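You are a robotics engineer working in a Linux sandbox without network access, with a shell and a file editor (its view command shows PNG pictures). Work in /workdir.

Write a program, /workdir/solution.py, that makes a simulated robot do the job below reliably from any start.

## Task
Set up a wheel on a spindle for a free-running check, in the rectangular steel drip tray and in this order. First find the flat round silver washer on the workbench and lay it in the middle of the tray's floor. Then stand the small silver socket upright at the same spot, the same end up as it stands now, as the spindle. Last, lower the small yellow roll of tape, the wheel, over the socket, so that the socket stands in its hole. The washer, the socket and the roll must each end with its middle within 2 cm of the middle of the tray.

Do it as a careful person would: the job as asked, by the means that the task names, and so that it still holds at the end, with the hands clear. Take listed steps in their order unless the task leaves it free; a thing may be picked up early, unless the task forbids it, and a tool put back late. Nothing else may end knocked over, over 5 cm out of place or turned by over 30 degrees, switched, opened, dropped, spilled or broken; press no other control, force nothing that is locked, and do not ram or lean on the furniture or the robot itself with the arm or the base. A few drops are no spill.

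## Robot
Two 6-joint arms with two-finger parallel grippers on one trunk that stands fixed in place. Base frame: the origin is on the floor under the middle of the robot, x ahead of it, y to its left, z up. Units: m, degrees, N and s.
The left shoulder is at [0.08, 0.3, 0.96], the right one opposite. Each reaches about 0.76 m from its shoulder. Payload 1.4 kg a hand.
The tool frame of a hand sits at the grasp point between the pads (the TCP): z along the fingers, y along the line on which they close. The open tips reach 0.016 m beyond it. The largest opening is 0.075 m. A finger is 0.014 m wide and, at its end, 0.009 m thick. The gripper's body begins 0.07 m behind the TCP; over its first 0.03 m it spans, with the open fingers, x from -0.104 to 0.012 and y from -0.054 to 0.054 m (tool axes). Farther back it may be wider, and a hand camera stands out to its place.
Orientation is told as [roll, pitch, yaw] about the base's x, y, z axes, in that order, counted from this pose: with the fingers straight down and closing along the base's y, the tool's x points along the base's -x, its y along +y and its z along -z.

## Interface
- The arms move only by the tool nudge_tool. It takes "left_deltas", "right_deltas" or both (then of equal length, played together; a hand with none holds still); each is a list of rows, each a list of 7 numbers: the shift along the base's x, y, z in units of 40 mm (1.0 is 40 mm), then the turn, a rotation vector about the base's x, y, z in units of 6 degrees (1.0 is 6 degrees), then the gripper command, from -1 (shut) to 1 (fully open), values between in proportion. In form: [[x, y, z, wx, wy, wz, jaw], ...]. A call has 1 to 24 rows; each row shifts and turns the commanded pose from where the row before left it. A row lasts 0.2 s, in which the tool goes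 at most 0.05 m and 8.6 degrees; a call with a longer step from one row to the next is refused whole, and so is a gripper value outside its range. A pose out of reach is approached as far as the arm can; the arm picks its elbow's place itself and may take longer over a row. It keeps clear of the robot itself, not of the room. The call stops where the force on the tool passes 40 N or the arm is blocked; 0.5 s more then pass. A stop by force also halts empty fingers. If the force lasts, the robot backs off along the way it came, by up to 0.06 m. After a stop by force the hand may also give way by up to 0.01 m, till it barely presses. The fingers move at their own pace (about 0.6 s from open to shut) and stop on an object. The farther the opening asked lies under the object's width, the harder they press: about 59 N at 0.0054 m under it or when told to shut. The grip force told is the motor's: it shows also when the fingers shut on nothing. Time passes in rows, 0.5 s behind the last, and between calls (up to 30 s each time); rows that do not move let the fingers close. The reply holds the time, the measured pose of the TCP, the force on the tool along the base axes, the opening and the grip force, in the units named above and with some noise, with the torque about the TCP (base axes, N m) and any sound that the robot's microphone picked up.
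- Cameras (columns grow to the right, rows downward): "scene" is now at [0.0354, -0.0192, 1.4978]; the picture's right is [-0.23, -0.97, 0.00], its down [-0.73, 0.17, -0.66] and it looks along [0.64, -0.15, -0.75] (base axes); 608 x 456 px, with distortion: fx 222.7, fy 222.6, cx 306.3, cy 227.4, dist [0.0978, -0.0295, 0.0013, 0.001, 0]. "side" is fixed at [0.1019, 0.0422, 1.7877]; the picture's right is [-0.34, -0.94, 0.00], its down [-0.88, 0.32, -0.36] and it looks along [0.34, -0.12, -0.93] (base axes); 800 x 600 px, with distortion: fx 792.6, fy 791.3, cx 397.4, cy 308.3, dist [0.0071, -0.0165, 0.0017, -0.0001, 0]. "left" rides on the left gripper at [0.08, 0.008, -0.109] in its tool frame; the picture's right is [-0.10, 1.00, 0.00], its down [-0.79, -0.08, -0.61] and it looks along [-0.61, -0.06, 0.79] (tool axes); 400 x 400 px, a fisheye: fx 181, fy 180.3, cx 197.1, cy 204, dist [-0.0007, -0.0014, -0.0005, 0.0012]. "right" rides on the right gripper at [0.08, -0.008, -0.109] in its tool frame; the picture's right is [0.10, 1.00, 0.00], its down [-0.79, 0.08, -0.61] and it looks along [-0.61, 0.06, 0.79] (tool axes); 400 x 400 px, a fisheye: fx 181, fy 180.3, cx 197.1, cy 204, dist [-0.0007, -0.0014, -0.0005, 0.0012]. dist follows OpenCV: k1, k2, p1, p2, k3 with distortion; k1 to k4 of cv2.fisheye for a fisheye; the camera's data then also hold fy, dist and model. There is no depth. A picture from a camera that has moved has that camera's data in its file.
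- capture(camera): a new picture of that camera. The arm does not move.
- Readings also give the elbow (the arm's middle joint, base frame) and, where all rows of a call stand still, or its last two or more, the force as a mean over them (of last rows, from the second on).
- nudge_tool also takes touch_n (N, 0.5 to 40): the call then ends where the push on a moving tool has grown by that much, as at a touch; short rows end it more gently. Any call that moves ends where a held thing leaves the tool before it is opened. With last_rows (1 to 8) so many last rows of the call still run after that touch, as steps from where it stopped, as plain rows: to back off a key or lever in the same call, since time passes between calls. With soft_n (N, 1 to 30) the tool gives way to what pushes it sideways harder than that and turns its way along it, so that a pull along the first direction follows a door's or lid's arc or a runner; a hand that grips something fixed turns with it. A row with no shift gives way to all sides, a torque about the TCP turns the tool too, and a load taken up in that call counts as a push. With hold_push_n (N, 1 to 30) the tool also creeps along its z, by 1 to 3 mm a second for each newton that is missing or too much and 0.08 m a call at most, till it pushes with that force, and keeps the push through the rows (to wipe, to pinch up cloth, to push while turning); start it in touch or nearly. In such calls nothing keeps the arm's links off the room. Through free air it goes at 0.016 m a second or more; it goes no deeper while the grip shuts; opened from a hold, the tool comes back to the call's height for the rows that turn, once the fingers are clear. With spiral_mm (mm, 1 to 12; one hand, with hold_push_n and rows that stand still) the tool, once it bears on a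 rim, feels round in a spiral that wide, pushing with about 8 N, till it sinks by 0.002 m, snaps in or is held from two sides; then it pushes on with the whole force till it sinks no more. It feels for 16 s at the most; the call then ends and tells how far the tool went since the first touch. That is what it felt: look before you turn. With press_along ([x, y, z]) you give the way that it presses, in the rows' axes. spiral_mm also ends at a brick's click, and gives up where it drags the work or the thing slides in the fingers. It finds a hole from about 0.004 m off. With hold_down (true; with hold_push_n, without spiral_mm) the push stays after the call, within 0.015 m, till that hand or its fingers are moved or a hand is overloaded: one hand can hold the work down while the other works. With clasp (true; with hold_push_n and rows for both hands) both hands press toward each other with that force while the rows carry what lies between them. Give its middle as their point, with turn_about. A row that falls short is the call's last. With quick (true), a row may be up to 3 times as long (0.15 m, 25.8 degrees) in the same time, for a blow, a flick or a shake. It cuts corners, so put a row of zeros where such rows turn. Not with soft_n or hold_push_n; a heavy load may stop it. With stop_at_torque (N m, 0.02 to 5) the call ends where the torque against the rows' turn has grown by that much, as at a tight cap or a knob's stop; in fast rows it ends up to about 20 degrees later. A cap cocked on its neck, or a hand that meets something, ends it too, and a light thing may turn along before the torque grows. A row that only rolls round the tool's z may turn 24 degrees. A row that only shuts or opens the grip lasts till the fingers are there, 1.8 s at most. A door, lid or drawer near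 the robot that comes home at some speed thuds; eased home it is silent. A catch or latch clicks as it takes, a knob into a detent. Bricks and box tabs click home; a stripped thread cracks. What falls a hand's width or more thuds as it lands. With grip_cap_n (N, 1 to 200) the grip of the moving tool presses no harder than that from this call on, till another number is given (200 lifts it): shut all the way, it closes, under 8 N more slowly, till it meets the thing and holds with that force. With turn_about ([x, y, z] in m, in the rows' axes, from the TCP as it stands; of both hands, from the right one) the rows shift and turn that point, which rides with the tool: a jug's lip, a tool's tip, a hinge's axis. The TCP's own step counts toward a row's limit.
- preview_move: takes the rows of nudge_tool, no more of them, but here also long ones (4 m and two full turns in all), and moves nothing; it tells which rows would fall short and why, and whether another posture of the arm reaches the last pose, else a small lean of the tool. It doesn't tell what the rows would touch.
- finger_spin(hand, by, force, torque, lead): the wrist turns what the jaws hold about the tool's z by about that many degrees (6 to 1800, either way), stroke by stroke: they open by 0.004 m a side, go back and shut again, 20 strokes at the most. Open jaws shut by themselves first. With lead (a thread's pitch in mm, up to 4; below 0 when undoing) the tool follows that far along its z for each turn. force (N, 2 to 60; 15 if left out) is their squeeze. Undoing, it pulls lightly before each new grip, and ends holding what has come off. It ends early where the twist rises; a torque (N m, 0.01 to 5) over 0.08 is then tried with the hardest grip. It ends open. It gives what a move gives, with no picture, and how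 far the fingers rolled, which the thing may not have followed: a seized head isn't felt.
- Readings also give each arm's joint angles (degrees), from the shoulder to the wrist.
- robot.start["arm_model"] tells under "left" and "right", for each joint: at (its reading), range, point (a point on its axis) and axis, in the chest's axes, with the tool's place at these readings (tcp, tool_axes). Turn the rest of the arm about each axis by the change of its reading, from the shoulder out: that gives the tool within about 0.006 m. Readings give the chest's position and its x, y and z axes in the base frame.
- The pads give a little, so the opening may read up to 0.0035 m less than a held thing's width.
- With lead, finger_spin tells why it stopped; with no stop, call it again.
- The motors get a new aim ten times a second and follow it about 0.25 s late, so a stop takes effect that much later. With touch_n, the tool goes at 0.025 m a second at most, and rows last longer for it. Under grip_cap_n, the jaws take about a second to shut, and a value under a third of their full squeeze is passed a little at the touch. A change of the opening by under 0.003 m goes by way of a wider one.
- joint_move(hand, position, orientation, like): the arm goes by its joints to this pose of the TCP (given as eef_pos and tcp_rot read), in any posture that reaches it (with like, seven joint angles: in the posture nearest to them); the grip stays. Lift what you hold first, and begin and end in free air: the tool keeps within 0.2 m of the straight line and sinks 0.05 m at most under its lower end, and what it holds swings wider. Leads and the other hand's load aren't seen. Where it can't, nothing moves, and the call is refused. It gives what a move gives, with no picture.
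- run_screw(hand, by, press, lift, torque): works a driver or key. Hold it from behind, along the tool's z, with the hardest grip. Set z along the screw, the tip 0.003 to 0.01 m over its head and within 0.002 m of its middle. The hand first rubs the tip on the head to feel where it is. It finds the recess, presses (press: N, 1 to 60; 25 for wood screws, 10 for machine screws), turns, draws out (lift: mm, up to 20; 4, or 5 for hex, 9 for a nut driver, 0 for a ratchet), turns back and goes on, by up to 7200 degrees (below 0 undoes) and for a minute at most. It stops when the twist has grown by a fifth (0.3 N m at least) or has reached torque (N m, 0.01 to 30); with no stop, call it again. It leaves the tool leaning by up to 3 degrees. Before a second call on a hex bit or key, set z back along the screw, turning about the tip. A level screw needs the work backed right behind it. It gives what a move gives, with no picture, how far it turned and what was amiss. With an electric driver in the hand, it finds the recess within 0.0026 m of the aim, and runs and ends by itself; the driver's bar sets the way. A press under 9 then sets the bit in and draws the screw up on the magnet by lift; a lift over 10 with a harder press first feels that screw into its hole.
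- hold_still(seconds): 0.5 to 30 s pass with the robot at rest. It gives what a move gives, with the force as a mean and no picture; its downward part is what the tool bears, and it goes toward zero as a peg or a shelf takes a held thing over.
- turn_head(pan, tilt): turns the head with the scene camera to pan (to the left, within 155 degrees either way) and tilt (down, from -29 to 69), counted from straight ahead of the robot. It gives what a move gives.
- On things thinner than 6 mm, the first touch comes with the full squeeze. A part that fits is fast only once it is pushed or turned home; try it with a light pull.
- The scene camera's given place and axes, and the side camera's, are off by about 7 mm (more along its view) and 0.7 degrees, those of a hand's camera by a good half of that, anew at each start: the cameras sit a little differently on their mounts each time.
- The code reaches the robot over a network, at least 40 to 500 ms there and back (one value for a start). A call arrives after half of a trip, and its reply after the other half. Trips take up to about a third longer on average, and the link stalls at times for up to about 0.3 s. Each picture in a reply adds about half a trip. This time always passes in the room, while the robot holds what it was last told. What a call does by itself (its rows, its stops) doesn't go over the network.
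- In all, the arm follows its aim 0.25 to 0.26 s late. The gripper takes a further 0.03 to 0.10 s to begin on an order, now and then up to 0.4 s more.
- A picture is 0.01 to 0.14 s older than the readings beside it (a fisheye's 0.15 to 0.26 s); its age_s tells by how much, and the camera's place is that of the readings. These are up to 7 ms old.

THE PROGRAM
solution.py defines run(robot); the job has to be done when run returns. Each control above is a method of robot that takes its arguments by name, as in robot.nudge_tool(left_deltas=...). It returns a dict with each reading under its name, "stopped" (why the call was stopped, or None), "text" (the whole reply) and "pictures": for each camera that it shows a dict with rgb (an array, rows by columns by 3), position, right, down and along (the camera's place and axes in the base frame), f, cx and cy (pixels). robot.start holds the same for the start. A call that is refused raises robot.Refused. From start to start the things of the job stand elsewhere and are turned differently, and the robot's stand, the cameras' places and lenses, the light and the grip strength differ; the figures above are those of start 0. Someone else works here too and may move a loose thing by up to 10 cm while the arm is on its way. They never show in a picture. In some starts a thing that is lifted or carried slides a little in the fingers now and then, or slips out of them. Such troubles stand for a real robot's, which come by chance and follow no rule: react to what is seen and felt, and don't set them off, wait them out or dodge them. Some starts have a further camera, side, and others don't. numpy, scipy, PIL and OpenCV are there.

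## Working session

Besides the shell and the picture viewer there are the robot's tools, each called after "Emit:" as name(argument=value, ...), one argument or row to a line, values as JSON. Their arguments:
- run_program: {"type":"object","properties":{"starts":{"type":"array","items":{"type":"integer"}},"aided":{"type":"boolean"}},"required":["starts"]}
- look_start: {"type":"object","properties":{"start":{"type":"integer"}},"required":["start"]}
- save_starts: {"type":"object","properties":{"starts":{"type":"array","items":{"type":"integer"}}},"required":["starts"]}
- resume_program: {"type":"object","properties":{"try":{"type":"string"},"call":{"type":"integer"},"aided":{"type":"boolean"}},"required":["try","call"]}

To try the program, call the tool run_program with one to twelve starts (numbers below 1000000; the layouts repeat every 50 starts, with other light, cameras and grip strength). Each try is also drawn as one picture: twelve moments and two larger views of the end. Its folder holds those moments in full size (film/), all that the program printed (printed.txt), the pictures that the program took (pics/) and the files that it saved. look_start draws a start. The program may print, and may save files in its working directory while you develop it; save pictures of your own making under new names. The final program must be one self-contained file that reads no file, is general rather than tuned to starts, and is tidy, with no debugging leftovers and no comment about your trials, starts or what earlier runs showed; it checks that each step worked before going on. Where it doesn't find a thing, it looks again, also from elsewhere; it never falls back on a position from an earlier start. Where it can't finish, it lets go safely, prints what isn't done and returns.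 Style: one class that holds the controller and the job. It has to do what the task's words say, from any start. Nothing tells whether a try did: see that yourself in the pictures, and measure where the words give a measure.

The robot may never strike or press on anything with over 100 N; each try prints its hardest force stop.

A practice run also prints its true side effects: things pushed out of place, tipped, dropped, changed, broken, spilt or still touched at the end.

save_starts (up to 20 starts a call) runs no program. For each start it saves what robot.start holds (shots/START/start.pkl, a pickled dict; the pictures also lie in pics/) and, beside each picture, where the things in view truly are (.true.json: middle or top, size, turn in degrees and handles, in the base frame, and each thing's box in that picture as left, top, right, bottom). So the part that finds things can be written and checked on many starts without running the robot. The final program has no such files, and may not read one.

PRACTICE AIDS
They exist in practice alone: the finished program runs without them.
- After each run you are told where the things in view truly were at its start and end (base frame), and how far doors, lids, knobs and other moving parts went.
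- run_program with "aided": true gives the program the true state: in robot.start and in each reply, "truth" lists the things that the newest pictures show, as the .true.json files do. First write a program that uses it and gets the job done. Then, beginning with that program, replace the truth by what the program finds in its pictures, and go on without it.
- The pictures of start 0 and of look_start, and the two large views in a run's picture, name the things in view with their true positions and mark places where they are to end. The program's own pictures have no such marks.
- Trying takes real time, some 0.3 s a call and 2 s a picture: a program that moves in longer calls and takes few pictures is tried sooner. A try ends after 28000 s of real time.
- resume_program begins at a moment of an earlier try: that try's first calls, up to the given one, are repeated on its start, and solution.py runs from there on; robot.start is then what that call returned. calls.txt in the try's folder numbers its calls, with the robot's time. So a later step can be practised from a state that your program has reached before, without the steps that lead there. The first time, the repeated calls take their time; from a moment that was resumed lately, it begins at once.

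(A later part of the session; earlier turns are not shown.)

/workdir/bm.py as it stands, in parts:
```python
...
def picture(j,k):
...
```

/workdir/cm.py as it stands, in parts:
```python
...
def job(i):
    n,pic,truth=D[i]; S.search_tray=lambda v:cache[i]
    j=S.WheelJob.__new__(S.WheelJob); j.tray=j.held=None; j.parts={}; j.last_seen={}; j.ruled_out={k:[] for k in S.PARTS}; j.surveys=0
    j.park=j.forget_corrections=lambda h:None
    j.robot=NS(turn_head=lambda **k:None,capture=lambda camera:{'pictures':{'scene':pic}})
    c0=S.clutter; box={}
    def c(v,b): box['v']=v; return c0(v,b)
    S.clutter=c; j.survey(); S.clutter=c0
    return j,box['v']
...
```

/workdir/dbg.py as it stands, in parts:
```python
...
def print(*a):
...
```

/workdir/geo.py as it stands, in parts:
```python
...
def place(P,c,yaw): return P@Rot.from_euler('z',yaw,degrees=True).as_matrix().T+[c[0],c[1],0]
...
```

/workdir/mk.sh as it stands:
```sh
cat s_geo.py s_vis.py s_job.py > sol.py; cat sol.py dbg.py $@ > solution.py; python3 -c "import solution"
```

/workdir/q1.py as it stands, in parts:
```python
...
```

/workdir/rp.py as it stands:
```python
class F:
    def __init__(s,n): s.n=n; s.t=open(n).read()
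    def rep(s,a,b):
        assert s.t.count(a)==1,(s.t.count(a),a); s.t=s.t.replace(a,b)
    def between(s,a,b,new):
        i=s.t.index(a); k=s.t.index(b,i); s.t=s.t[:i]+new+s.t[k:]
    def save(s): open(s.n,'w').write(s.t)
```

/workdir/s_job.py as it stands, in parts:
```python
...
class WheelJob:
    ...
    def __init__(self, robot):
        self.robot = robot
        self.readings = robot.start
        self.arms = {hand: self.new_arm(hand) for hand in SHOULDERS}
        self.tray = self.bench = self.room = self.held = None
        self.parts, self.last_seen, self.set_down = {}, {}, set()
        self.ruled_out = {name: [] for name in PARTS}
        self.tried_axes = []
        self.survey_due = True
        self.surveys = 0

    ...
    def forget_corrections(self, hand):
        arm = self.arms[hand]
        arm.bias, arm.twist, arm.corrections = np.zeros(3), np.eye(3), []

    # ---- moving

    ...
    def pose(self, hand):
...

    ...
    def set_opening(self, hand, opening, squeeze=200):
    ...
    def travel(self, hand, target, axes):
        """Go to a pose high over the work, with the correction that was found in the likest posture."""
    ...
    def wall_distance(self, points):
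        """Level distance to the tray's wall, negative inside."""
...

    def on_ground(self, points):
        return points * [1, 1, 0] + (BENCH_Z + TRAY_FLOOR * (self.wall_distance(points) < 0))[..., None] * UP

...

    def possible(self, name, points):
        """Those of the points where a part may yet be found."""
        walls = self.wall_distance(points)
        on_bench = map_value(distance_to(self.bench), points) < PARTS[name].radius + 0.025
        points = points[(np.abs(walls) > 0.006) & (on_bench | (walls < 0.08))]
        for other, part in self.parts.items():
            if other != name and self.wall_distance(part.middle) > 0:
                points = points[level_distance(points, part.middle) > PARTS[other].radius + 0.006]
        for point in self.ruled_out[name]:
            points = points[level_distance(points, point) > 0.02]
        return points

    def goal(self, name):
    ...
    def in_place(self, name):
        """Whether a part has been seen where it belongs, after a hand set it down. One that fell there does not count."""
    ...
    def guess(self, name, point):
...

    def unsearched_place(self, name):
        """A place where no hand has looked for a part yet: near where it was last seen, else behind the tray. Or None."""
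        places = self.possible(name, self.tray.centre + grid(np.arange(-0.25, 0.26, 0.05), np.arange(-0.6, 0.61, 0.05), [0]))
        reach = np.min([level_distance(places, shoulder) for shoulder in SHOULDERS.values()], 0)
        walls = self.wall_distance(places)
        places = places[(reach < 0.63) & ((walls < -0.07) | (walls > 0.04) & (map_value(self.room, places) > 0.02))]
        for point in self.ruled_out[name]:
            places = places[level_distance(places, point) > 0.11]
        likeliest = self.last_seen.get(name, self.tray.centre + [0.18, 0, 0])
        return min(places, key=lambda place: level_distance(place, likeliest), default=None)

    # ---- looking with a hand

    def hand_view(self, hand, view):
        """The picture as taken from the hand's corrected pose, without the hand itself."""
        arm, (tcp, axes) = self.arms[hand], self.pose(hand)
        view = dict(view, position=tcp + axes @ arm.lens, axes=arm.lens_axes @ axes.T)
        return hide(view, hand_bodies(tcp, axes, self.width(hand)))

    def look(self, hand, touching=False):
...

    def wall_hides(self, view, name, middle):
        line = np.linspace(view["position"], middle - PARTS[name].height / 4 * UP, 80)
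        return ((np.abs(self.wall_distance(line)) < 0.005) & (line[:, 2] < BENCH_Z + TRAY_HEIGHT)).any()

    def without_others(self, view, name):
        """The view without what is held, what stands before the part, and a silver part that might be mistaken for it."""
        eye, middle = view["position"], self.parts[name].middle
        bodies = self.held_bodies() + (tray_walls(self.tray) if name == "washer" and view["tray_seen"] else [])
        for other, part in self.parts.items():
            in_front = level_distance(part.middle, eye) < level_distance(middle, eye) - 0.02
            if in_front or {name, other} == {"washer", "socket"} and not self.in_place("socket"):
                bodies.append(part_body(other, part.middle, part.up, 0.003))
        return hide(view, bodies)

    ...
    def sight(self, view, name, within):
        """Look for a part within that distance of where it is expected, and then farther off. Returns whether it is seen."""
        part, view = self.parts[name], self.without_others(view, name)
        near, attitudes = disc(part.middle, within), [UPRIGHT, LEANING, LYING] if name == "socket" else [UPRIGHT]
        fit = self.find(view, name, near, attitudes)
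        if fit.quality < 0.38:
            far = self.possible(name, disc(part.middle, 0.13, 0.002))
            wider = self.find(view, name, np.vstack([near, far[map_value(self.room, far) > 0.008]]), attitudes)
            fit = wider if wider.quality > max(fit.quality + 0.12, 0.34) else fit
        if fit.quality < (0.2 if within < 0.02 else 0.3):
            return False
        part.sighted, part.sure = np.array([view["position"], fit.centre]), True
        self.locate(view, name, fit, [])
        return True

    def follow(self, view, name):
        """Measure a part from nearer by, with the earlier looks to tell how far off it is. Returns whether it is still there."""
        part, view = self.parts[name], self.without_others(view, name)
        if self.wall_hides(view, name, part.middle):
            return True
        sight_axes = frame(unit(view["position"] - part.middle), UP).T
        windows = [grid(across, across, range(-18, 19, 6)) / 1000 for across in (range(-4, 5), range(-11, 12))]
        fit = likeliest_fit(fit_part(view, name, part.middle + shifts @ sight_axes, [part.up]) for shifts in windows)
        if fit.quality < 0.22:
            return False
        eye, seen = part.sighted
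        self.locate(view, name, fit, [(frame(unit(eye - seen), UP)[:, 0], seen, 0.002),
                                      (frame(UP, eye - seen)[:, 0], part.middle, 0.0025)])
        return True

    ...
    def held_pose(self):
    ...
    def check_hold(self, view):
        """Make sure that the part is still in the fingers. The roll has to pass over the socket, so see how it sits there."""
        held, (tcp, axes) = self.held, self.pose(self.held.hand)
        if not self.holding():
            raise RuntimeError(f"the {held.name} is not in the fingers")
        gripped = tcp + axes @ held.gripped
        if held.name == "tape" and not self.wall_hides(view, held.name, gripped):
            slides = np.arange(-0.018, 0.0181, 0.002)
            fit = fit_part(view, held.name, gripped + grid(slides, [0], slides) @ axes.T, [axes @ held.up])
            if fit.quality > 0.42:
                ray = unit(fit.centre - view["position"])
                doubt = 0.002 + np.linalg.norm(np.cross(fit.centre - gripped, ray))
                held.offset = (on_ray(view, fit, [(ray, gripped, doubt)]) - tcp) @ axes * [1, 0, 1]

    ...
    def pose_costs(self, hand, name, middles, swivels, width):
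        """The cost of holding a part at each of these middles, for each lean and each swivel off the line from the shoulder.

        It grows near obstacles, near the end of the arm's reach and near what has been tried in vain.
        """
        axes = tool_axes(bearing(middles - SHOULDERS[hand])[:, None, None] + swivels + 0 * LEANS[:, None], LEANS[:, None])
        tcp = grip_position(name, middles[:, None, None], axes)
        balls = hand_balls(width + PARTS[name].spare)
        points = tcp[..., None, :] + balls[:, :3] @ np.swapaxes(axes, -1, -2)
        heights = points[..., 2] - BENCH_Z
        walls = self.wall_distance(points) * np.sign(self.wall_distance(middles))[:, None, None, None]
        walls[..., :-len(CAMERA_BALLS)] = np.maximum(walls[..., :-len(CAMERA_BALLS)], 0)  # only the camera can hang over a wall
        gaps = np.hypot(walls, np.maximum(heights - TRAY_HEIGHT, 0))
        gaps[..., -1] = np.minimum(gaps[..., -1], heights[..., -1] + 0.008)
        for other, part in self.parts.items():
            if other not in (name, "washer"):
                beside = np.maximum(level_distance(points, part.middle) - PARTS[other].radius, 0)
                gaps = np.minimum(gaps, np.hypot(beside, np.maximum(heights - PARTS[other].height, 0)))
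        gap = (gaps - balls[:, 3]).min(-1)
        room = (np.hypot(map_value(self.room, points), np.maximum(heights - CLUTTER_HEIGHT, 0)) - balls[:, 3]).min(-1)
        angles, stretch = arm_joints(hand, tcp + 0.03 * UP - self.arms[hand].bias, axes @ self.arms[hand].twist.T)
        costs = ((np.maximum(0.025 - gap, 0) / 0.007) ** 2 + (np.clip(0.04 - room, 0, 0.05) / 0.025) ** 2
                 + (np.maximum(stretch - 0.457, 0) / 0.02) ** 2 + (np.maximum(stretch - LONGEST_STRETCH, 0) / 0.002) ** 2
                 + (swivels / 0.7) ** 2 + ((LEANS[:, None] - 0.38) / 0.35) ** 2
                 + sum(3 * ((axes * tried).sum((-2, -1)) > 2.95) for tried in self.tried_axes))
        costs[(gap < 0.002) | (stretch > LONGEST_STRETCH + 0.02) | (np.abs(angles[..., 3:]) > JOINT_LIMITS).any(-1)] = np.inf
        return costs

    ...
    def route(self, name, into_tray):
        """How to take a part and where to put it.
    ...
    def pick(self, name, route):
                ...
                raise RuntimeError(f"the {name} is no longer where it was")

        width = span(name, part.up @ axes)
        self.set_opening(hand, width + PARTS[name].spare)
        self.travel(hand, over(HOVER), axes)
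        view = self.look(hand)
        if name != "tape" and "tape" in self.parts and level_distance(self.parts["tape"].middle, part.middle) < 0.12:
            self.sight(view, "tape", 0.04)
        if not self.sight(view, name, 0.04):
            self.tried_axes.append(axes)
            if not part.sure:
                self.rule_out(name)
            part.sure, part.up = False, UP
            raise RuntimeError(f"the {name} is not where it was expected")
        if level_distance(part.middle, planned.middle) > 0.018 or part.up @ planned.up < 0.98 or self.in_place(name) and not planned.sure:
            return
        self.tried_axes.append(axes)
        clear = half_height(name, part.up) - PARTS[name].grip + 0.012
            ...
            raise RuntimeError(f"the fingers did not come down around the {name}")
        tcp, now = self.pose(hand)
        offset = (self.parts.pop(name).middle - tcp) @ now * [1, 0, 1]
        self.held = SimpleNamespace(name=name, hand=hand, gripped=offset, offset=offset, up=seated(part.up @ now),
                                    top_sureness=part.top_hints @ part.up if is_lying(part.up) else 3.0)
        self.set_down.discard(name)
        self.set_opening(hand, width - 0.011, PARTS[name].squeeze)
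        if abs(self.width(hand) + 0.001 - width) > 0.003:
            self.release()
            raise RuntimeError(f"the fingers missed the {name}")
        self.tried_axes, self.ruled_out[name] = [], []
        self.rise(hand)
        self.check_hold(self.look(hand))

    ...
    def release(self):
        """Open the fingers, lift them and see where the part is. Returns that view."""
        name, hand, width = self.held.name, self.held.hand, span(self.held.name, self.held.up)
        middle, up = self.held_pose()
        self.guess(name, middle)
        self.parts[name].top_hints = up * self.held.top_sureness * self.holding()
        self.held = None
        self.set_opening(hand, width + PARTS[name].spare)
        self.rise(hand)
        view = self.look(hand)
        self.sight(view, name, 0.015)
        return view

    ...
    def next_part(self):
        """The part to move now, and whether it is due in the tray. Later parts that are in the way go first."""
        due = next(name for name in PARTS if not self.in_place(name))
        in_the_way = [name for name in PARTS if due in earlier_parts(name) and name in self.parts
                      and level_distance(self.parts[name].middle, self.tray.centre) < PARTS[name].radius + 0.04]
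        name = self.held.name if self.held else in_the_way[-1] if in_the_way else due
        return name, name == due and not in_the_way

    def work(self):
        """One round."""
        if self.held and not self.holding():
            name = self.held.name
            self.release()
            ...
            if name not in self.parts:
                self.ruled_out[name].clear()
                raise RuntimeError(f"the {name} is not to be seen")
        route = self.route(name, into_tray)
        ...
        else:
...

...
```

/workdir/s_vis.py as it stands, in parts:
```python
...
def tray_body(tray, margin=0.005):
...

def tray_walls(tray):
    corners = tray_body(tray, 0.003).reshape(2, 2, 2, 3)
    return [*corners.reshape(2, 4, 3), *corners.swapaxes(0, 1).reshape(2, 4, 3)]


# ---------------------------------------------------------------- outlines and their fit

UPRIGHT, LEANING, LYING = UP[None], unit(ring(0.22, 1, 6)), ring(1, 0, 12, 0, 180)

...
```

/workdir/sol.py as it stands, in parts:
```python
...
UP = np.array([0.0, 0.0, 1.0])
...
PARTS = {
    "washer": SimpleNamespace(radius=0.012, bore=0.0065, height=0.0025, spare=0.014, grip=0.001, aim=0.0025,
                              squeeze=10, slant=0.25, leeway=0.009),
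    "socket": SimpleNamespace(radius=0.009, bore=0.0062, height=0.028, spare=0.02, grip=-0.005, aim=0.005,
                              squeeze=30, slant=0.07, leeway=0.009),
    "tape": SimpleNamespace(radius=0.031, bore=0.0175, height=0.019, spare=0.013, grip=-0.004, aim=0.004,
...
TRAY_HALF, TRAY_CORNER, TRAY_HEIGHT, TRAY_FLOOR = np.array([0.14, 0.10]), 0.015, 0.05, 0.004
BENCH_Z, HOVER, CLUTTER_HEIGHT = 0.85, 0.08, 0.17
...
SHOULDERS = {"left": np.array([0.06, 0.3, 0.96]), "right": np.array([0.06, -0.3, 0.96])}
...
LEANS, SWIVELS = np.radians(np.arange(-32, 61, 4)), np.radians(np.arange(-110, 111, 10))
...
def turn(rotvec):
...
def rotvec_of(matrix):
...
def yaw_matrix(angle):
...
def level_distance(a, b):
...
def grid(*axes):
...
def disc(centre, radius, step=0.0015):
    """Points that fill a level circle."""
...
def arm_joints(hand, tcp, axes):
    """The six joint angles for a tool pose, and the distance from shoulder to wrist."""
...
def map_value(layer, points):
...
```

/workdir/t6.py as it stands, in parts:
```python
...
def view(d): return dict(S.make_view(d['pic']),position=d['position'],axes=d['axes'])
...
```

View /workdir/v/a.png

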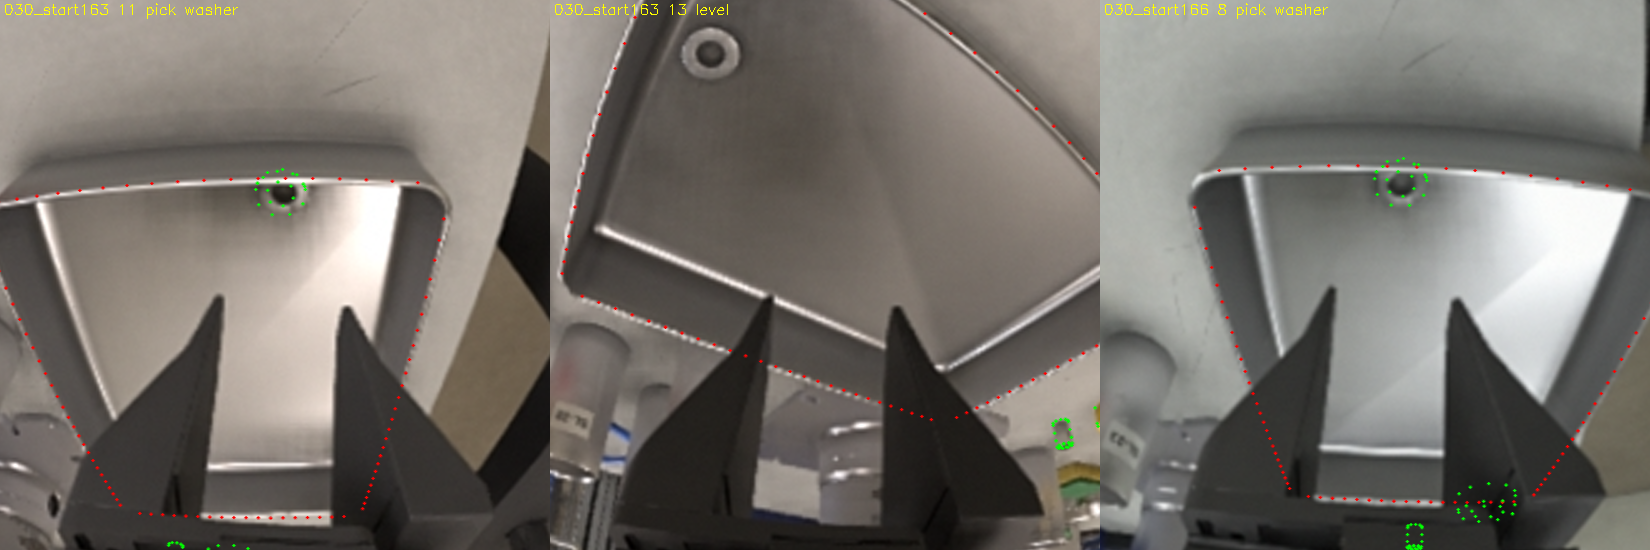

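```bash
cd /workdir && python3 - <<'EOF'
from rp import F
v=F('s_vis.py')
v.between('def tray_walls(tray):','# ---------------------------------------------------------------- outlines and their fit','''def tray_walls(tray):
    """The walls in short pieces, which stay convex in a fisheye's picture."""
    corners = np.array([(1, 1, 0), (-1, 1, 0), (-1, -1, 0), (1, -1, 0)]) * [*(TRAY_HALF + 0.001), 0] @ tray.rotation.T + tray.centre
    feet = np.concatenate(np.linspace(corners, np.roll(corners, -1, 0), 5, endpoint=False, axis=1))
    return [np.array([a, b, a + TRAY_HEIGHT * UP, b + TRAY_HEIGHT * UP]) for a, b in zip(feet, np.roll(feet, -1, 0))]


''')
v.save()
j=F('s_job.py')
j.rep('''    def possible(self, name, points):
        """Those of the points where a part may yet be found."""
''','''    def possible(self, name, points, chances=1):
        """Those of the points where a part may yet be found, if each place gets so many chances."""
''')
j.rep('''        for point in self.ruled_out[name]:
            points = points[level_distance(points, point) > 0.02]
        return points
''','''        failures = (level_distance(points[:, None], np.reshape(self.ruled_out[name], (-1, 3))) < 0.02).sum(1)
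        return points[failures < chances]
''')
j.rep('''disc(part.middle, 0.13, 0.002))
''','''disc(part.middle, 0.13, 0.002), chances=2)
''')
j.rep('''        if fit.quality < (0.2 if within < 0.02 else 0.3):
            return False
''','''        expected = within < 0.02 or part.sure and level_distance(fit.centre, part.middle) < 0.008
        if fit.quality < (0.2 if expected else 0.3):
            return False
''')
j.rep('''        if not self.sight(view, name, 0.04):
''','''        if not self.sight(view, name, 0.04) and not (part.sure and self.wall_hides(view, name, part.middle)):
''')
j.rep('''            name = self.held.name
            self.release()
            self.parts[name].sure = False
''','''            self.release()
''')
j.save()
EOF
grep -n "def between" -A6 rp.py; grep -n "def tray_walls" -B3 -A10 s_vis.py; sh mk.sh x_drop1.py;  python3 q1.py 030_start163 washer 11; python3 q1.py 030_start166 washer 8; python3 q1.py 028_start135 washer 11 14; cat se.py | head -30
```

```text
5:    def between(s,a,b,new):
6-        i=s.t.index(a); k=s.t.index(b,i); s.t=s.t[:i]+new+s.t[k:]
7-    def save(s): open(s.n,'w').write(s.t)
69-    return grid([-1, 1], [-1, 1], [0, 1]) * [*(TRAY_HALF + margin), TRAY_HEIGHT] @ tray.rotation.T + tray.centre
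70-
71-
72:def tray_walls(tray):
73-    """The walls in short pieces, which stay convex in a fisheye's picture."""
74-    corners = np.array([(1, 1, 0), (-1, 1, 0), (-1, -1, 0), (1, -1, 0)]) * [*(TRAY_HALF + 0.001), 0] @ tray.rotation.T + tray.centre
75-    feet = np.concatenate(np.linspace(corners, np.roll(corners, -1, 0), 5, endpoint=False, axis=1))
76-    return [np.array([a, b, a + TRAY_HEIGHT * UP, b + TRAY_HEIGHT * UP]) for a, b in zip(feet, np.roll(feet, -1, 0))]
77-
78-
79-# ---------------------------------------------------------------- outlines and their fit
80-
81-UPRIGHT, LEANING, LYING = UP[None], unit(ring(0.22, 1, 6)), ring(1, 0, 12, 0, 180)
82-
11 plain q 0.21 sup 0.47 shown 1.00 busy 0.24 [-0.0019 -0.0005 -0.001 ] 0.221
11 walls hidden q 0.29 sup 0.56 shown 0.65 busy 0.28 [-0.0016 -0.0008 -0.001 ] 0.221
8 plain q 0.25 sup 0.45 shown 1.00 busy 0.16 [-0.0006  0.0011 -0.0007] 0.211
8 walls hidden q 0.34 sup 0.54 shown 0.75 busy 0.17 [-0.0004  0.     -0.0001] 0.211
11 plain q 0.35 sup 0.60 shown 1.00 busy 0.14 [-0.0005 -0.0014 -0.0006] 0.22
11 walls hidden q 0.39 sup 0.57 shown 0.91 busy 0.10 [-0.0004 -0.0016 -0.0005] 0.22
14 plain q 0.34 sup 0.63 shown 1.00 busy 0.12 [ 0.0016 -0.002   0.0002] 0.277
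14 walls hidden q 0.37 sup 0.74 shown 0.76 busy 0.12 [ 0.0032  0.0037 -0.0008] 0.277
# evaluate first surveys over the recorded runs
import sys,glob,pickle,numpy as np,importlib,os
from types import SimpleNamespace as NS
import sol as S
TN={'washer':'washer','socket':'socket','tape':'insulating tape'}
if not os.path.exists('se_data.pkl'):
    D=[]
    for f in sorted(glob.glob('runs/*/shots.pkl')):
        try: sh=pickle.load(open(f,'rb'))['shots']
        except Exception as e: continue
        sc=[s for s in sh if s['cam']=='scene' and s.get('truth')]
        k=4 if 'start73' in f else 1
        for s in sc[:k]:
            if s['call']<40: D.append((f.split('/')[1],s['pic'],s['truth']))
    seen={};E=[]
    for d in D:
        key=d[0].split('_')[1]
        if key in seen and 'start73' not in key: continue
        seen[key]=1;E.append(d)
    for f in sorted(glob.glob('shots/*/start.pkl')):
        import json
        st=pickle.load(open(f,'rb')); t=json.load(open(glob.glob(os.path.dirname(f)+'/pics/*scene.true.json')[0]))
        E.append(('shot_'+f.split('/')[1],st['pictures']['scene'],t if isinstance(t,list) else t.get('things')))
    pickle.dump(E,open('se_data.pkl','wb'))
D=pickle.load(open('se_data.pkl','rb'))
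cache=pickle.load(open('se_cache.pkl','rb')) if os.path.exists('se_cache.pkl') else {}
st0=S.search_tray
bad=0
for i,(n,pic,truth) in enumerate(D):
    if n.startswith("shot"): continue
```

```bash
cd /workdir && python3 - <<'EOF'
from rp import F
v=F('s_vis.py')
v.between('def tray_walls(tray):','# ---------------------------------------------------------------- outlines and their fit','''def tray_walls(tray):
    """The walls in short pieces, which stay convex in a fisheye's picture."""
    corners = np.stack([tray_body(tray, margin).reshape(4, 2, 3)[[0, 1, 3, 2]] for margin in (-0.004, 0.003)], 1)
    posts = np.linspace(corners, np.roll(corners, -1, 0), 5, endpoint=False, axis=1).reshape(-1, 4, 3)
    return list(np.hstack([posts, np.roll(posts, -1, 0)]))


''')
v.save()
EOF
sh mk.sh x_drop1.py;  python3 q1.py 030_start163 washer 11; python3 q1.py 030_start166 washer 8; python3 q1.py 028_start135 washer 11 14; sed -n 30,60p se.py; sed -i 's/j.last_seen={};/j.last_seen={}; j.set_down=set();/' se.py cm.py; time python3 se.py | tail
```

```text
11 plain q 0.21 sup 0.47 shown 1.00 busy 0.24 [-0.0019 -0.0005 -0.001 ] 0.221
11 walls hidden q 0.23 sup 0.54 shown 0.45 busy 0.23 [-0.0018 -0.0009 -0.0006] 0.221
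8 plain q 0.25 sup 0.45 shown 1.00 busy 0.16 [-0.0006  0.0011 -0.0007] 0.211
8 walls hidden q 0.31 sup 0.47 shown 0.52 busy 0.10 [ 0.      0.0004 -0.0009] 0.211
11 plain q 0.35 sup 0.60 shown 1.00 busy 0.14 [-0.0005 -0.0014 -0.0006] 0.22
11 walls hidden q 0.41 sup 0.56 shown 0.89 busy 0.09 [-0.0004 -0.0015 -0.0005] 0.22
14 plain q 0.34 sup 0.63 shown 1.00 busy 0.12 [ 0.0016 -0.002   0.0002] 0.277
14 walls hidden q 0.43 sup 0.69 shown 0.74 busy 0.10 [-0.0006 -0.0001  0.001 ] 0.277
    if n.startswith("shot"): continue
    def st(v):
        if i not in cache: cache[i]=st0(v)
        return cache[i]
    S.search_tray=st
    j=S.WheelJob.__new__(S.WheelJob); j.tray=j.held=None; j.parts={}; j.last_seen={}; j.ruled_out={k:[] for k in S.PARTS}; j.surveys=0
    j.park=j.forget_corrections=lambda h:None
    j.robot=NS(turn_head=lambda **k:None,capture=lambda camera:{'pictures':{'scene':pic}})
    try: j.survey()
    except RuntimeError as e: print(n,e); continue
    out=[]
    for k in S.PARTS:
        t=[t for t in truth if t['name']==TN[k]]
        if k not in j.parts: out.append(f'{k} NONE'+('' if t else ' (not in view)'))
        elif t:
            e=S.level_distance(j.parts[k].middle,np.array(t[0]['centre']))
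            if e>0.035: out.append(f'{k} WRONG {e*1e3:.0f}')
        else: out.append(f'{k} guessed, not in view')
    if out: print(n,out); bad+=1
print(len(D),'bad',bad)
pickle.dump(cache,open('se_cache.pkl','wb'))
024_start73 ['washer NONE']
024_start73 ['washer NONE']
024_start73 ['washer NONE']
94 bad 3
real	1m30.323s
user	1m28.681s
sys	0m5.532s
```

```bash
cd /workdir && cat > x_drop2.py <<'EOF'
class Exp(Dbg):
    ROUNDS=45
    dropped=False
    VICTIM='washer'
    def put(s,route):
        n,h=s.held.name,s.held.hand
        if n==s.VICTIM and not s.dropped and route.into_tray:
            s.dropped=True; rng=np.random.default_rng(int(s.tray.centre[0]*1e6))
            tcp,A=s.pose(h); goal=route.place+HOVER*UP-route.put_axes@s.held.offset
            fs=np.linspace(0,1,100); want=rng.uniform(-0.035,0.035)
            f=fs[np.abs(s.wall_distance(s.held_pose()[0]+fs[:,None]*(route.place-s.held_pose()[0]))-want).argmin()]
            s.travel(h,tcp+f*(goal-tcp),turn(f*rotvec_of(route.put_axes@A.T))@A)
            o=s.arms[h].opening; s.set_opening(h,0.075 if n=='tape' else 0.03); s.set_opening(h,o)
            print('dropped',n,round(f,2),'wall',s.wall_distance(s.held_pose()[0]).round(3))
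        super().put(route)
    def work(s):
        if s.in_place(s.VICTIM): s.set_down|=set(PARTS); s.in_place=lambda n:True; return
        super().work()
Dbg=Exp
EOF
sh mk.sh x_drop2.py
```

```text
(no output)
```

Emit:
run_program(
  starts=[163,166,172,173,174,175,176,177,178,179],
  aided=true,
)

```text
start 163: the program ran to its end; ended at 127 s after 76 calls; force stops 0; side effects: none; picture: runs/031_start163/film.png
truly, at the start (base frame, m): washer middle [0.512, -0.271, 0.851], turned 109.0 degrees; drip tray top [0.468, -0.069, 0.854], turned 91.0 degrees; socket middle [0.559, 0.27, 0.864], turned -98.0 degrees; insulating tape middle [0.491, 0.291, 0.859], turned -24.0 degrees; filter bowl middle [0.64, 0.325, 0.91], turned -90.0 degrees; sponge middle [0.64, 0.47, 0.866]; dust cap middle [0.67, -0.58, 0.858], turned -90.0 degrees; scouring pad middle [0.645, -0.305, 0.855]; filter bowl middle [0.75, 0.34, 0.91], turned -90.0 degrees; filter housing middle [0.705, 0.115, 0.995], turned -86.0 degrees; drip tray middle [0.468, -0.069, 0.875], turned 91.0 degrees; nut middle [0.692, 0.59, 0.868], turned -50.0 degrees; steel parts dish middle [0.7, 0.61, 0.871], turned -90.0 degrees; tare key middle [0.83, 0.395, 0.872], slid to -0.0 (shut 0.0, open 0.002); nut middle [0.712, 0.609, 0.868], turned -70.0 degrees; nut middle [0.692, 0.628, 0.868], turned -90.0 degrees
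truly, at the end (base frame, m): washer middle [0.464, -0.071, 0.855], turned -139.0 degrees; drip tray top [0.468, -0.069, 0.854], turned 91.0 degrees; socket middle [0.559, 0.27, 0.864], turned -98.0 degrees; insulating tape middle [0.491, 0.291, 0.859], turned -24.0 degrees; sponge middle [0.64, 0.47, 0.866]; dust cap middle [0.67, -0.58, 0.858], turned -90.0 degrees
truly, parts that move: tare key slides from 0 (shut) to 2 (open) mm: -0 at the start, -0 to -0 on the way, -0 at the end; sander trigger turns from 0 (shut) to 6 (open) degrees: -0 at the start, -0 to -0 on the way, -0 at the end
dropped washer 0.22 wall 0.024
Setback: the washer is not in the fingers.
Setback: the washer is not where it was expected.
The wheel is on its spindle.

start 166: the program ran to its end; ended at 263 s after 168 calls; force stops 0; side effects: none; picture: runs/031_start166/film.png
truly, at the start (base frame, m): washer middle [0.464, -0.249, 0.851], turned -107.0 degrees; drip tray top [0.481, -0.019, 0.854], turned 78.0 degrees; socket middle [0.532, 0.318, 0.864], turned 14.0 degrees; insulating tape middle [0.443, 0.231, 0.859], turned -31.0 degrees; drip tray middle [0.481, -0.019, 0.875], turned 78.0 degrees; filter bowl middle [0.69, 0.375, 0.91], turned -90.0 degrees; scouring pad middle [0.695, -0.255, 0.855]; sponge middle [0.69, 0.52, 0.866]; filter housing middle [0.755, 0.165, 0.995], turned -86.0 degrees; metal sleeve middle [0.75, -0.125, 0.905], turned -88.0 degrees; metal sleeve middle [0.69, -0.035, 0.905], turned -78.0 degrees; dust cap middle [0.72, -0.53, 0.858], turned -90.0 degrees; filter bowl middle [0.8, 0.39, 0.91], turned -90.0 degrees
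truly, at the end (base frame, m): washer middle [0.48, -0.02, 0.855], turned 62.0 degrees; drip tray top [0.481, -0.019, 0.854], turned 78.0 degrees; socket middle [0.532, 0.318, 0.864], turned 14.0 degrees; insulating tape middle [0.443, 0.231, 0.859], turned -31.0 degrees
truly, parts that move: sander trigger turns from 0 (shut) to 6 (open) degrees: -0 at the start, -0 to -0 on the way, -0 at the end
dropped washer 0.32 wall 0.013
Setback: the washer is not in the fingers.
Setback: the washer is not where it was expected.
Setback: the right arm stopped in row 6 (right hand): the held thing left the tool; the commanded pose is now the measured one.
Setback: the right arm stopped in row 9 (right hand): the held thing left the tool; the commanded pose is now the measured one.
Setback: the fingers did not come down around the washer.
The wheel is on its spindle.

start 172: the program ran to its end; ended at 156 s after 83 calls; force stops 0; side effects: none; picture: runs/031_start172/film.png
truly, at the start (base frame, m): washer middle [0.478, -0.243, 0.851], turned -176.0 degrees; drip tray top [0.464, -0.049, 0.854], turned -95.0 degrees; socket middle [0.508, 0.155, 0.864], turned -37.0 degrees; insulating tape middle [0.576, 0.153, 0.859], turned -101.0 degrees; drip tray middle [0.464, -0.049, 0.875], turned -95.0 degrees; filter bowl middle [0.69, 0.325, 0.91], turned -90.0 degrees; scouring pad middle [0.695, -0.305, 0.855]; sponge middle [0.69, 0.47, 0.866]; metal sleeve middle [0.69, -0.085, 0.905], turned -78.0 degrees; metal sleeve middle [0.75, -0.175, 0.905], turned -88.0 degrees; filter bowl middle [0.8, 0.34, 0.91], turned -90.0 degrees; filter housing middle [0.755, 0.115, 0.995], turned -86.0 degrees; dust cap middle [0.72, -0.58, 0.858],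 turned -90.0 degrees
truly, at the end (base frame, m): washer middle [0.461, -0.051, 0.855], turned 147.0 degrees; drip tray top [0.464, -0.049, 0.854], turned -95.0 degrees; socket middle [0.508, 0.155, 0.864], turned -37.0 degrees; insulating tape middle [0.576, 0.153, 0.859], turned -101.0 degrees
truly, parts that move: sander trigger turns from 0 (shut) to 6 (open) degrees: -0 at the start, -0 to -0 on the way, -0 at the end
Setback: the washer is no longer where it was.
dropped washer 0.25 wall 0.023
Setback: the washer is not in the fingers.
Setback: the washer is not where it was expected.
The wheel is on its spindle.

start 173: the program ran to its end; ended at 573 s after 252 calls; force stops 0; side effects: none; picture: runs/031_start173/film.png
truly, at the start (base frame, m): washer middle [0.647, -0.294, 0.851], turned 143.0 degrees; drip tray top [0.498, -0.204, 0.854], turned -91.0 degrees; socket middle [0.552, 0.017, 0.864], turned 27.0 degrees; insulating tape middle [0.451, 0.287, 0.859], turned 58.0 degrees; drip tray middle [0.498, -0.204, 0.875], turned -91.0 degrees; filter bowl middle [0.74, 0.275, 0.91], turned -90.0 degrees; sponge middle [0.74, 0.42, 0.866]; scouring pad middle [0.745, -0.355, 0.855]
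truly, at the end (base frame, m): washer middle [0.617, -0.281, 0.851], turned 139.0 degrees; drip tray top [0.498, -0.204, 0.854], turned -91.0 degrees; socket middle [0.552, 0.017, 0.864], turned 27.0 degrees; insulating tape middle [0.451, 0.287, 0.859], turned 58.0 degrees
truly, parts that move: sander trigger turns from 0 (shut) to 6 (open) degrees: -0 at the start, -0 to -0 on the way, -0 at the end; tare key slides from 0 (shut) to 2 (open) mm: -0 at the start, -0 to -0 on the way, -0 at the end
dropped washer 0.2 wall 0.021
Setback: the washer is not in the fingers.
Setback: the washer is not where it was expected.
Setback: the washer is not where it was expected.
Not done. Not in place: washer, socket, tape.

start 174: the program ran to its end; ended at 156 s after 107 calls; force stops 0; side effects: none; picture: runs/031_start174/film.png
truly, at the start (base frame, m): washer middle [0.616, -0.372, 0.851], turned 95.0 degrees; drip tray top [0.536, -0.119, 0.854], turned -90.0 degrees; socket middle [0.713, 0.274, 0.864], turned -130.0 degrees; insulating tape middle [0.499, 0.294, 0.859], turned 133.0 degrees; drip tray middle [0.536, -0.119, 0.875], turned -90.0 degrees; filter bowl middle [0.79, 0.325, 0.91], turned -90.0 degrees; sponge middle [0.79, 0.47, 0.866]
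truly, at the end (base frame, m): washer middle [0.535, -0.12, 0.855], turned 53.0 degrees; drip tray top [0.536, -0.119, 0.854], turned -90.0 degrees; socket middle [0.713, 0.274, 0.864], turned -130.0 degrees; insulating tape middle [0.499, 0.294, 0.859], turned 133.0 degrees
truly, parts that move: sander trigger turns from 0 (shut) to 6 (open) degrees: -0 at the start, -0 to -0 on the way, -0 at the end
dropped washer 0.31 wall 0.031
Setback: the washer is not in the fingers.
Setback: the washer is not where it was expected.
The wheel is on its spindle.

start 175: the program ran to its end; ended at 527 s after 239 calls; force stops 0; side effects: none; picture: runs/031_start175/film.png
truly, at the start (base frame, m): washer middle [0.427, -0.25, 0.851], turned 8.0 degrees; drip tray top [0.457, -0.012, 0.854], turned 80.0 degrees; socket middle [0.514, 0.276, 0.864], turned -86.0 degrees; insulating tape middle [0.425, 0.252, 0.859], turned -164.0 degrees; drip tray middle [0.457, -0.012, 0.875], turned 80.0 degrees; scouring pad middle [0.695, -0.305, 0.855]; metal sleeve middle [0.69, -0.085, 0.905], turned -78.0 degrees; metal sleeve middle [0.75, -0.175, 0.905], turned -88.0 degrees; filter bowl middle [0.69, 0.325, 0.91], turned -90.0 degrees; sponge middle [0.69, 0.47, 0.866]; dust cap middle [0.72, -0.58, 0.858], turned -90.0 degrees
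truly, at the end (base frame, m): washer middle [0.444, -0.151, 0.901], turned 34.0 degrees; drip tray top [0.457, -0.012, 0.854], turned 80.0 degrees; socket middle [0.514, 0.276, 0.864], turned -86.0 degrees; insulating tape middle [0.425, 0.252, 0.859], turned -164.0 degrees
truly, parts that move: sander trigger turns from 0 (shut) to 6 (open) degrees: -0 at the start, -0 to -0 on the way, -0 at the end
dropped washer 0.4 wall -0.002
Setback: the washer is not in the fingers.
Setback: the washer is not where it was expected.
Setback: the washer is not where it was expected.
Not done. Not in place: washer, socket, tape.

start 176: the program ran to its end; ended at 139 s after 89 calls; force stops 0; side effects: none; picture: runs/031_start176/film.png
truly, at the start (base frame, m): washer middle [0.656, -0.312, 0.851], turned 166.0 degrees; drip tray top [0.514, -0.094, 0.854], turned -89.0 degrees; socket middle [0.572, 0.229, 0.864], turned 132.0 degrees; insulating tape middle [0.506, 0.116, 0.859], turned 71.0 degrees; drip tray middle [0.514, -0.094, 0.875], turned -89.0 degrees; filter bowl middle [0.74, 0.275, 0.91], turned -90.0 degrees; scouring pad middle [0.745, -0.355, 0.855]; sponge middle [0.74, 0.42, 0.866]; metal sleeve middle [0.74, -0.135, 0.905], turned -78.0 degrees; metal sleeve middle [0.8, -0.225, 0.905], turned -88.0 degrees
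truly, at the end (base frame, m): 
truly, parts that move: sander trigger turns from 0 (shut) to 6 (open) degrees: -0 at the start, -0 to -0 on the way, -0 at the end
Setback: the washer is no longer where it was.
dropped washer 0.24 wall 0.012
Setback: the washer is not in the fingers.
Setback: the washer is not where it was expected.
The wheel is on its spindle.

start 177: the program ran to its end; ended at 102 s after 62 calls; force stops 0; side effects: none; picture: runs/031_start177/film.png
truly, at the start (base frame, m): washer middle [0.433, -0.338, 0.851], turned -51.0 degrees; drip tray top [0.498, -0.014, 0.854], turned 79.0 degrees; socket middle [0.529, 0.19, 0.864], turned 120.0 degrees; insulating tape middle [0.544, 0.312, 0.859], turned -78.0 degrees; drip tray middle [0.498, -0.014, 0.875], turned 79.0 degrees; filter bowl middle [0.74, 0.325, 0.91], turned -90.0 degrees; scouring pad middle [0.745, -0.305, 0.855]; sponge middle [0.74, 0.47, 0.866]; metal sleeve middle [0.74, -0.085, 0.905], turned -78.0 degrees; metal sleeve middle [0.8, -0.175, 0.905], turned -88.0 degrees
truly, at the end (base frame, m): washer middle [0.496, -0.014, 0.855], turned -73.0 degrees; drip tray top [0.498, -0.014, 0.854], turned 79.0 degrees; socket middle [0.529, 0.19, 0.864], turned 120.0 degrees; insulating tape middle [0.544, 0.312, 0.859], turned -78.0 degrees
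dropped washer 0.62 wall -0.015
Setback: the washer is not in the fingers.
The wheel is on its spindle.

start 178: the program ran to its end; ended at 203 s after 116 calls; force stops 0; side effects: none; picture: runs/031_start178/film.png
truly, at the start (base frame, m): washer middle [0.594, -0.278, 0.851], turned 78.0 degrees; drip tray top [0.475, 0.0, 0.854], turned -73.0 degrees; socket middle [0.544, 0.294, 0.864], turned 103.0 degrees; insulating tape middle [0.445, 0.243, 0.859], turned -121.0 degrees; filter bowl middle [0.69, 0.325, 0.91], turned -90.0 degrees; scouring pad middle [0.695, -0.305, 0.855]; drip tray middle [0.475, 0.0, 0.875], turned -73.0 degrees; sponge middle [0.69, 0.47, 0.866]; metal sleeve middle [0.69, -0.085, 0.905], turned -78.0 degrees; metal sleeve middle [0.75, -0.175, 0.905], turned -88.0 degrees; filter housing middle [0.755, 0.115, 0.995], turned -86.0 degrees; filter bowl middle [0.8, 0.34, 0.91], turned -90.0 degrees; dust cap middle [0.72, -0.58, 0.858], turned -90.0 degrees
truly, at the end (base frame, m): washer middle [0.477, -0.001, 0.855], turned 170.0 degrees; drip tray top [0.475, 0.0, 0.854], turned -73.0 degrees; socket middle [0.544, 0.294, 0.864], turned 103.0 degrees; insulating tape middle [0.445, 0.243, 0.859], turned -121.0 degrees
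truly, parts that move: sander trigger turns from 0 (shut) to 6 (open) degrees: -0 at the start, -0 to -0 on the way, -0 at the end
Setback: the washer is no longer where it was.
dropped washer 0.56 wall 0.001
Setback: the washer is not in the fingers.
Setback: the washer is not where it was expected.
The wheel is on its spindle.

start 179: the program ran to its end; ended at 176 s after 105 calls; force stops 0; side effects: none; picture: runs/031_start179/film.png
truly, at the start (base frame, m): washer middle [0.647, -0.333, 0.851], turned -147.0 degrees; drip tray top [0.521, -0.068, 0.854], turned -70.0 degrees; socket middle [0.58, 0.273, 0.864], turned 120.0 degrees; insulating tape middle [0.472, 0.295, 0.859], turned -41.0 degrees; drip tray middle [0.521, -0.068, 0.875], turned -70.0 degrees; filter bowl middle [0.74, 0.275, 0.91], turned -90.0 degrees; scouring pad middle [0.745, -0.355, 0.855]; sponge middle [0.74, 0.42, 0.866]; metal sleeve middle [0.74, -0.135, 0.905], turned -78.0 degrees; metal sleeve middle [0.8, -0.225, 0.905], turned -88.0 degrees
truly, at the end (base frame, m): washer middle [0.527, -0.068, 0.855], turned -138.0 degrees; drip tray top [0.521, -0.068, 0.854], turned -70.0 degrees; socket middle [0.58, 0.273, 0.864], turned 120.0 degrees; insulating tape middle [0.472, 0.295, 0.859], turned -41.0 degrees
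truly, parts that move: sander trigger turns from 0 (shut) to 6 (open) degrees: -0 at the start, -0 to -0 on the way, -0 at the end
dropped washer 0.52 wall 0.006
Setback: the washer is not in the fingers.
Setback: the washer is not where it was expected.
Setback: the fingers missed the washer.
The wheel is on its spindle.
```

```bash
cd /workdir && mkdir -p old/v6 && cp s_*.py dbg.py old/v6/ && python3 - <<'EOF'
from rp import F
j=F('s_job.py')
j.between('    def wall_hides(self, view, name, middle):','    def without_others','')
j.rep('''    def on_ground(self, points):
''','''    def wall_hides(self, eye, points):
        """Whether the tray's wall stands between an eye and these points."""
        share = np.clip((BENCH_Z + TRAY_HEIGHT - points[..., 2:]) / np.maximum((eye - points)[..., 2:], 1e-3), 0, 1)
        return self.wall_distance(points + share * (eye - points)) * np.sign(self.wall_distance(points)) < 0.005

    def on_ground(self, points):
''')
j.rep('''        if self.wall_hides(view, name, part.middle):
            return True
''','''        if self.wall_hides(view["position"], part.middle - PARTS[name].height / 4 * UP):
            return True
''')
j.rep('''not self.wall_hides(view, held.name, gripped):''','''not self.wall_hides(view["position"], gripped - PARTS["tape"].height / 4 * UP):''')
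j.rep('''        if not self.sight(view, name, 0.04) and not (part.sure and self.wall_hides(view, name, part.middle)):
            self.tried_axes.append(axes)
''','''        if not self.sight(view, name, 0.04) and not (part.sure and self.wall_hides(view["position"], part.middle)):
            self.tried_axes.append(axes)
            self.searched[name].append((view["position"], part.middle))
''')
j.rep('''        self.ruled_out = {name: [] for name in PARTS}
''','''        self.ruled_out, self.searched = ({name: [] for name in PARTS} for _ in range(2))
''')
j.rep('''        self.tried_axes, self.ruled_out[name] = [], []
''','''        self.tried_axes, self.ruled_out[name], self.searched[name] = [], [], []
''')
j.rep('''                self.ruled_out[name].clear()
''','''                self.ruled_out[name], self.searched[name] = [], []
''')
j.between('    def unsearched_place(self, name):','    # ---- looking with a hand','''    def unsearched_place(self, name):
        """A place that no hand has seen in its search for a part: near where that was last, else behind the tray. Or None."""
        offsets = grid(np.arange(-10, 11), np.arange(-24, 25), [0]) * 0.025
        places = self.on_ground(self.possible(name, self.tray.centre + offsets @ yaw_matrix(0.3)))
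        reach = np.min([level_distance(places, shoulder) for shoulder in SHOULDERS.values()], 0)
        places = places[(reach < 0.63) & (np.abs(self.wall_distance(places)) > 0.02) & (map_value(self.room, places) > 0.02)]
        for eye, point in self.searched[name]:
            places = places[(level_distance(places, point) > 0.11) | self.wall_hides(eye, places)]
        likeliest = self.last_seen.get(name, self.tray.centre + [0.18, 0, 0])
        return min(places, key=lambda place: level_distance(place, likeliest), default=None)

'''.replace(' @ yaw_matrix(0.3)',''))
j.rep('''        It grows near obstacles, near the end of the arm's reach and near what has been tried in vain.
''','''        It grows near obstacles, near the end of the arm's reach, near what has been tried in vain and where
        the hand's camera would not see the place.
''')
j.rep('''        angles, stretch = arm_joints(hand, tcp + 0.03 * UP - self.arms[hand].bias, axes @ self.arms[hand].twist.T)
''','''        arm = self.arms[hand]
        angles, stretch = arm_joints(hand, tcp + 0.03 * UP - arm.bias, axes @ arm.twist.T)
        hidden = self.wall_hides(tcp + axes @ arm.lens + HOVER * UP, middles[:, None, None])
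''')
j.rep('''((LEANS[:, None] - 0.38) / 0.35) ** 2
''','''((LEANS[:, None] - 0.38) / 0.35) ** 2 + 8 * hidden
''')
j.rep('''        self.guess(name, middle)
''','''        self.guess(name, middle)
        self.last_seen[name] = middle
''')
j.save()
EOF
sed -i "s/^\(            print('dropped'.*\)$/\1; raise RuntimeError('left the tool')/" x_drop1.py x_drop2.py; sh mk.sh x_drop2.py; grep -n wall_hides s_job.py
```

```text
159:    def wall_hides(self, eye, points):
266:            places = places[(level_distance(places, point) > 0.11) | self.wall_hides(eye, places)]
380:        if self.wall_hides(view["position"], part.middle - PARTS[name].height / 4 * UP):
417:        if held.name == "tape" and not self.wall_hides(view["position"], gripped - PARTS["tape"].height / 4 * UP):
450:        hidden = self.wall_hides(tcp + axes @ arm.lens + HOVER * UP, middles[:, None, None])
537:        if not self.sight(view, name, 0.04) and not (part.sure and self.wall_hides(view["position"], part.middle)):
```

```bash
cd /workdir && sed -e "s/want=rng.uniform(-0.035,0.035)/want=rng.uniform(0.012,0.028)/" -e "s/; raise RuntimeError('left the tool')/\n            if rng.random()<0.5: raise RuntimeError('left the tool')/" x_drop2.py > x_drop3.py && sh mk.sh x_drop3.py
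```

```text
(no output)
```

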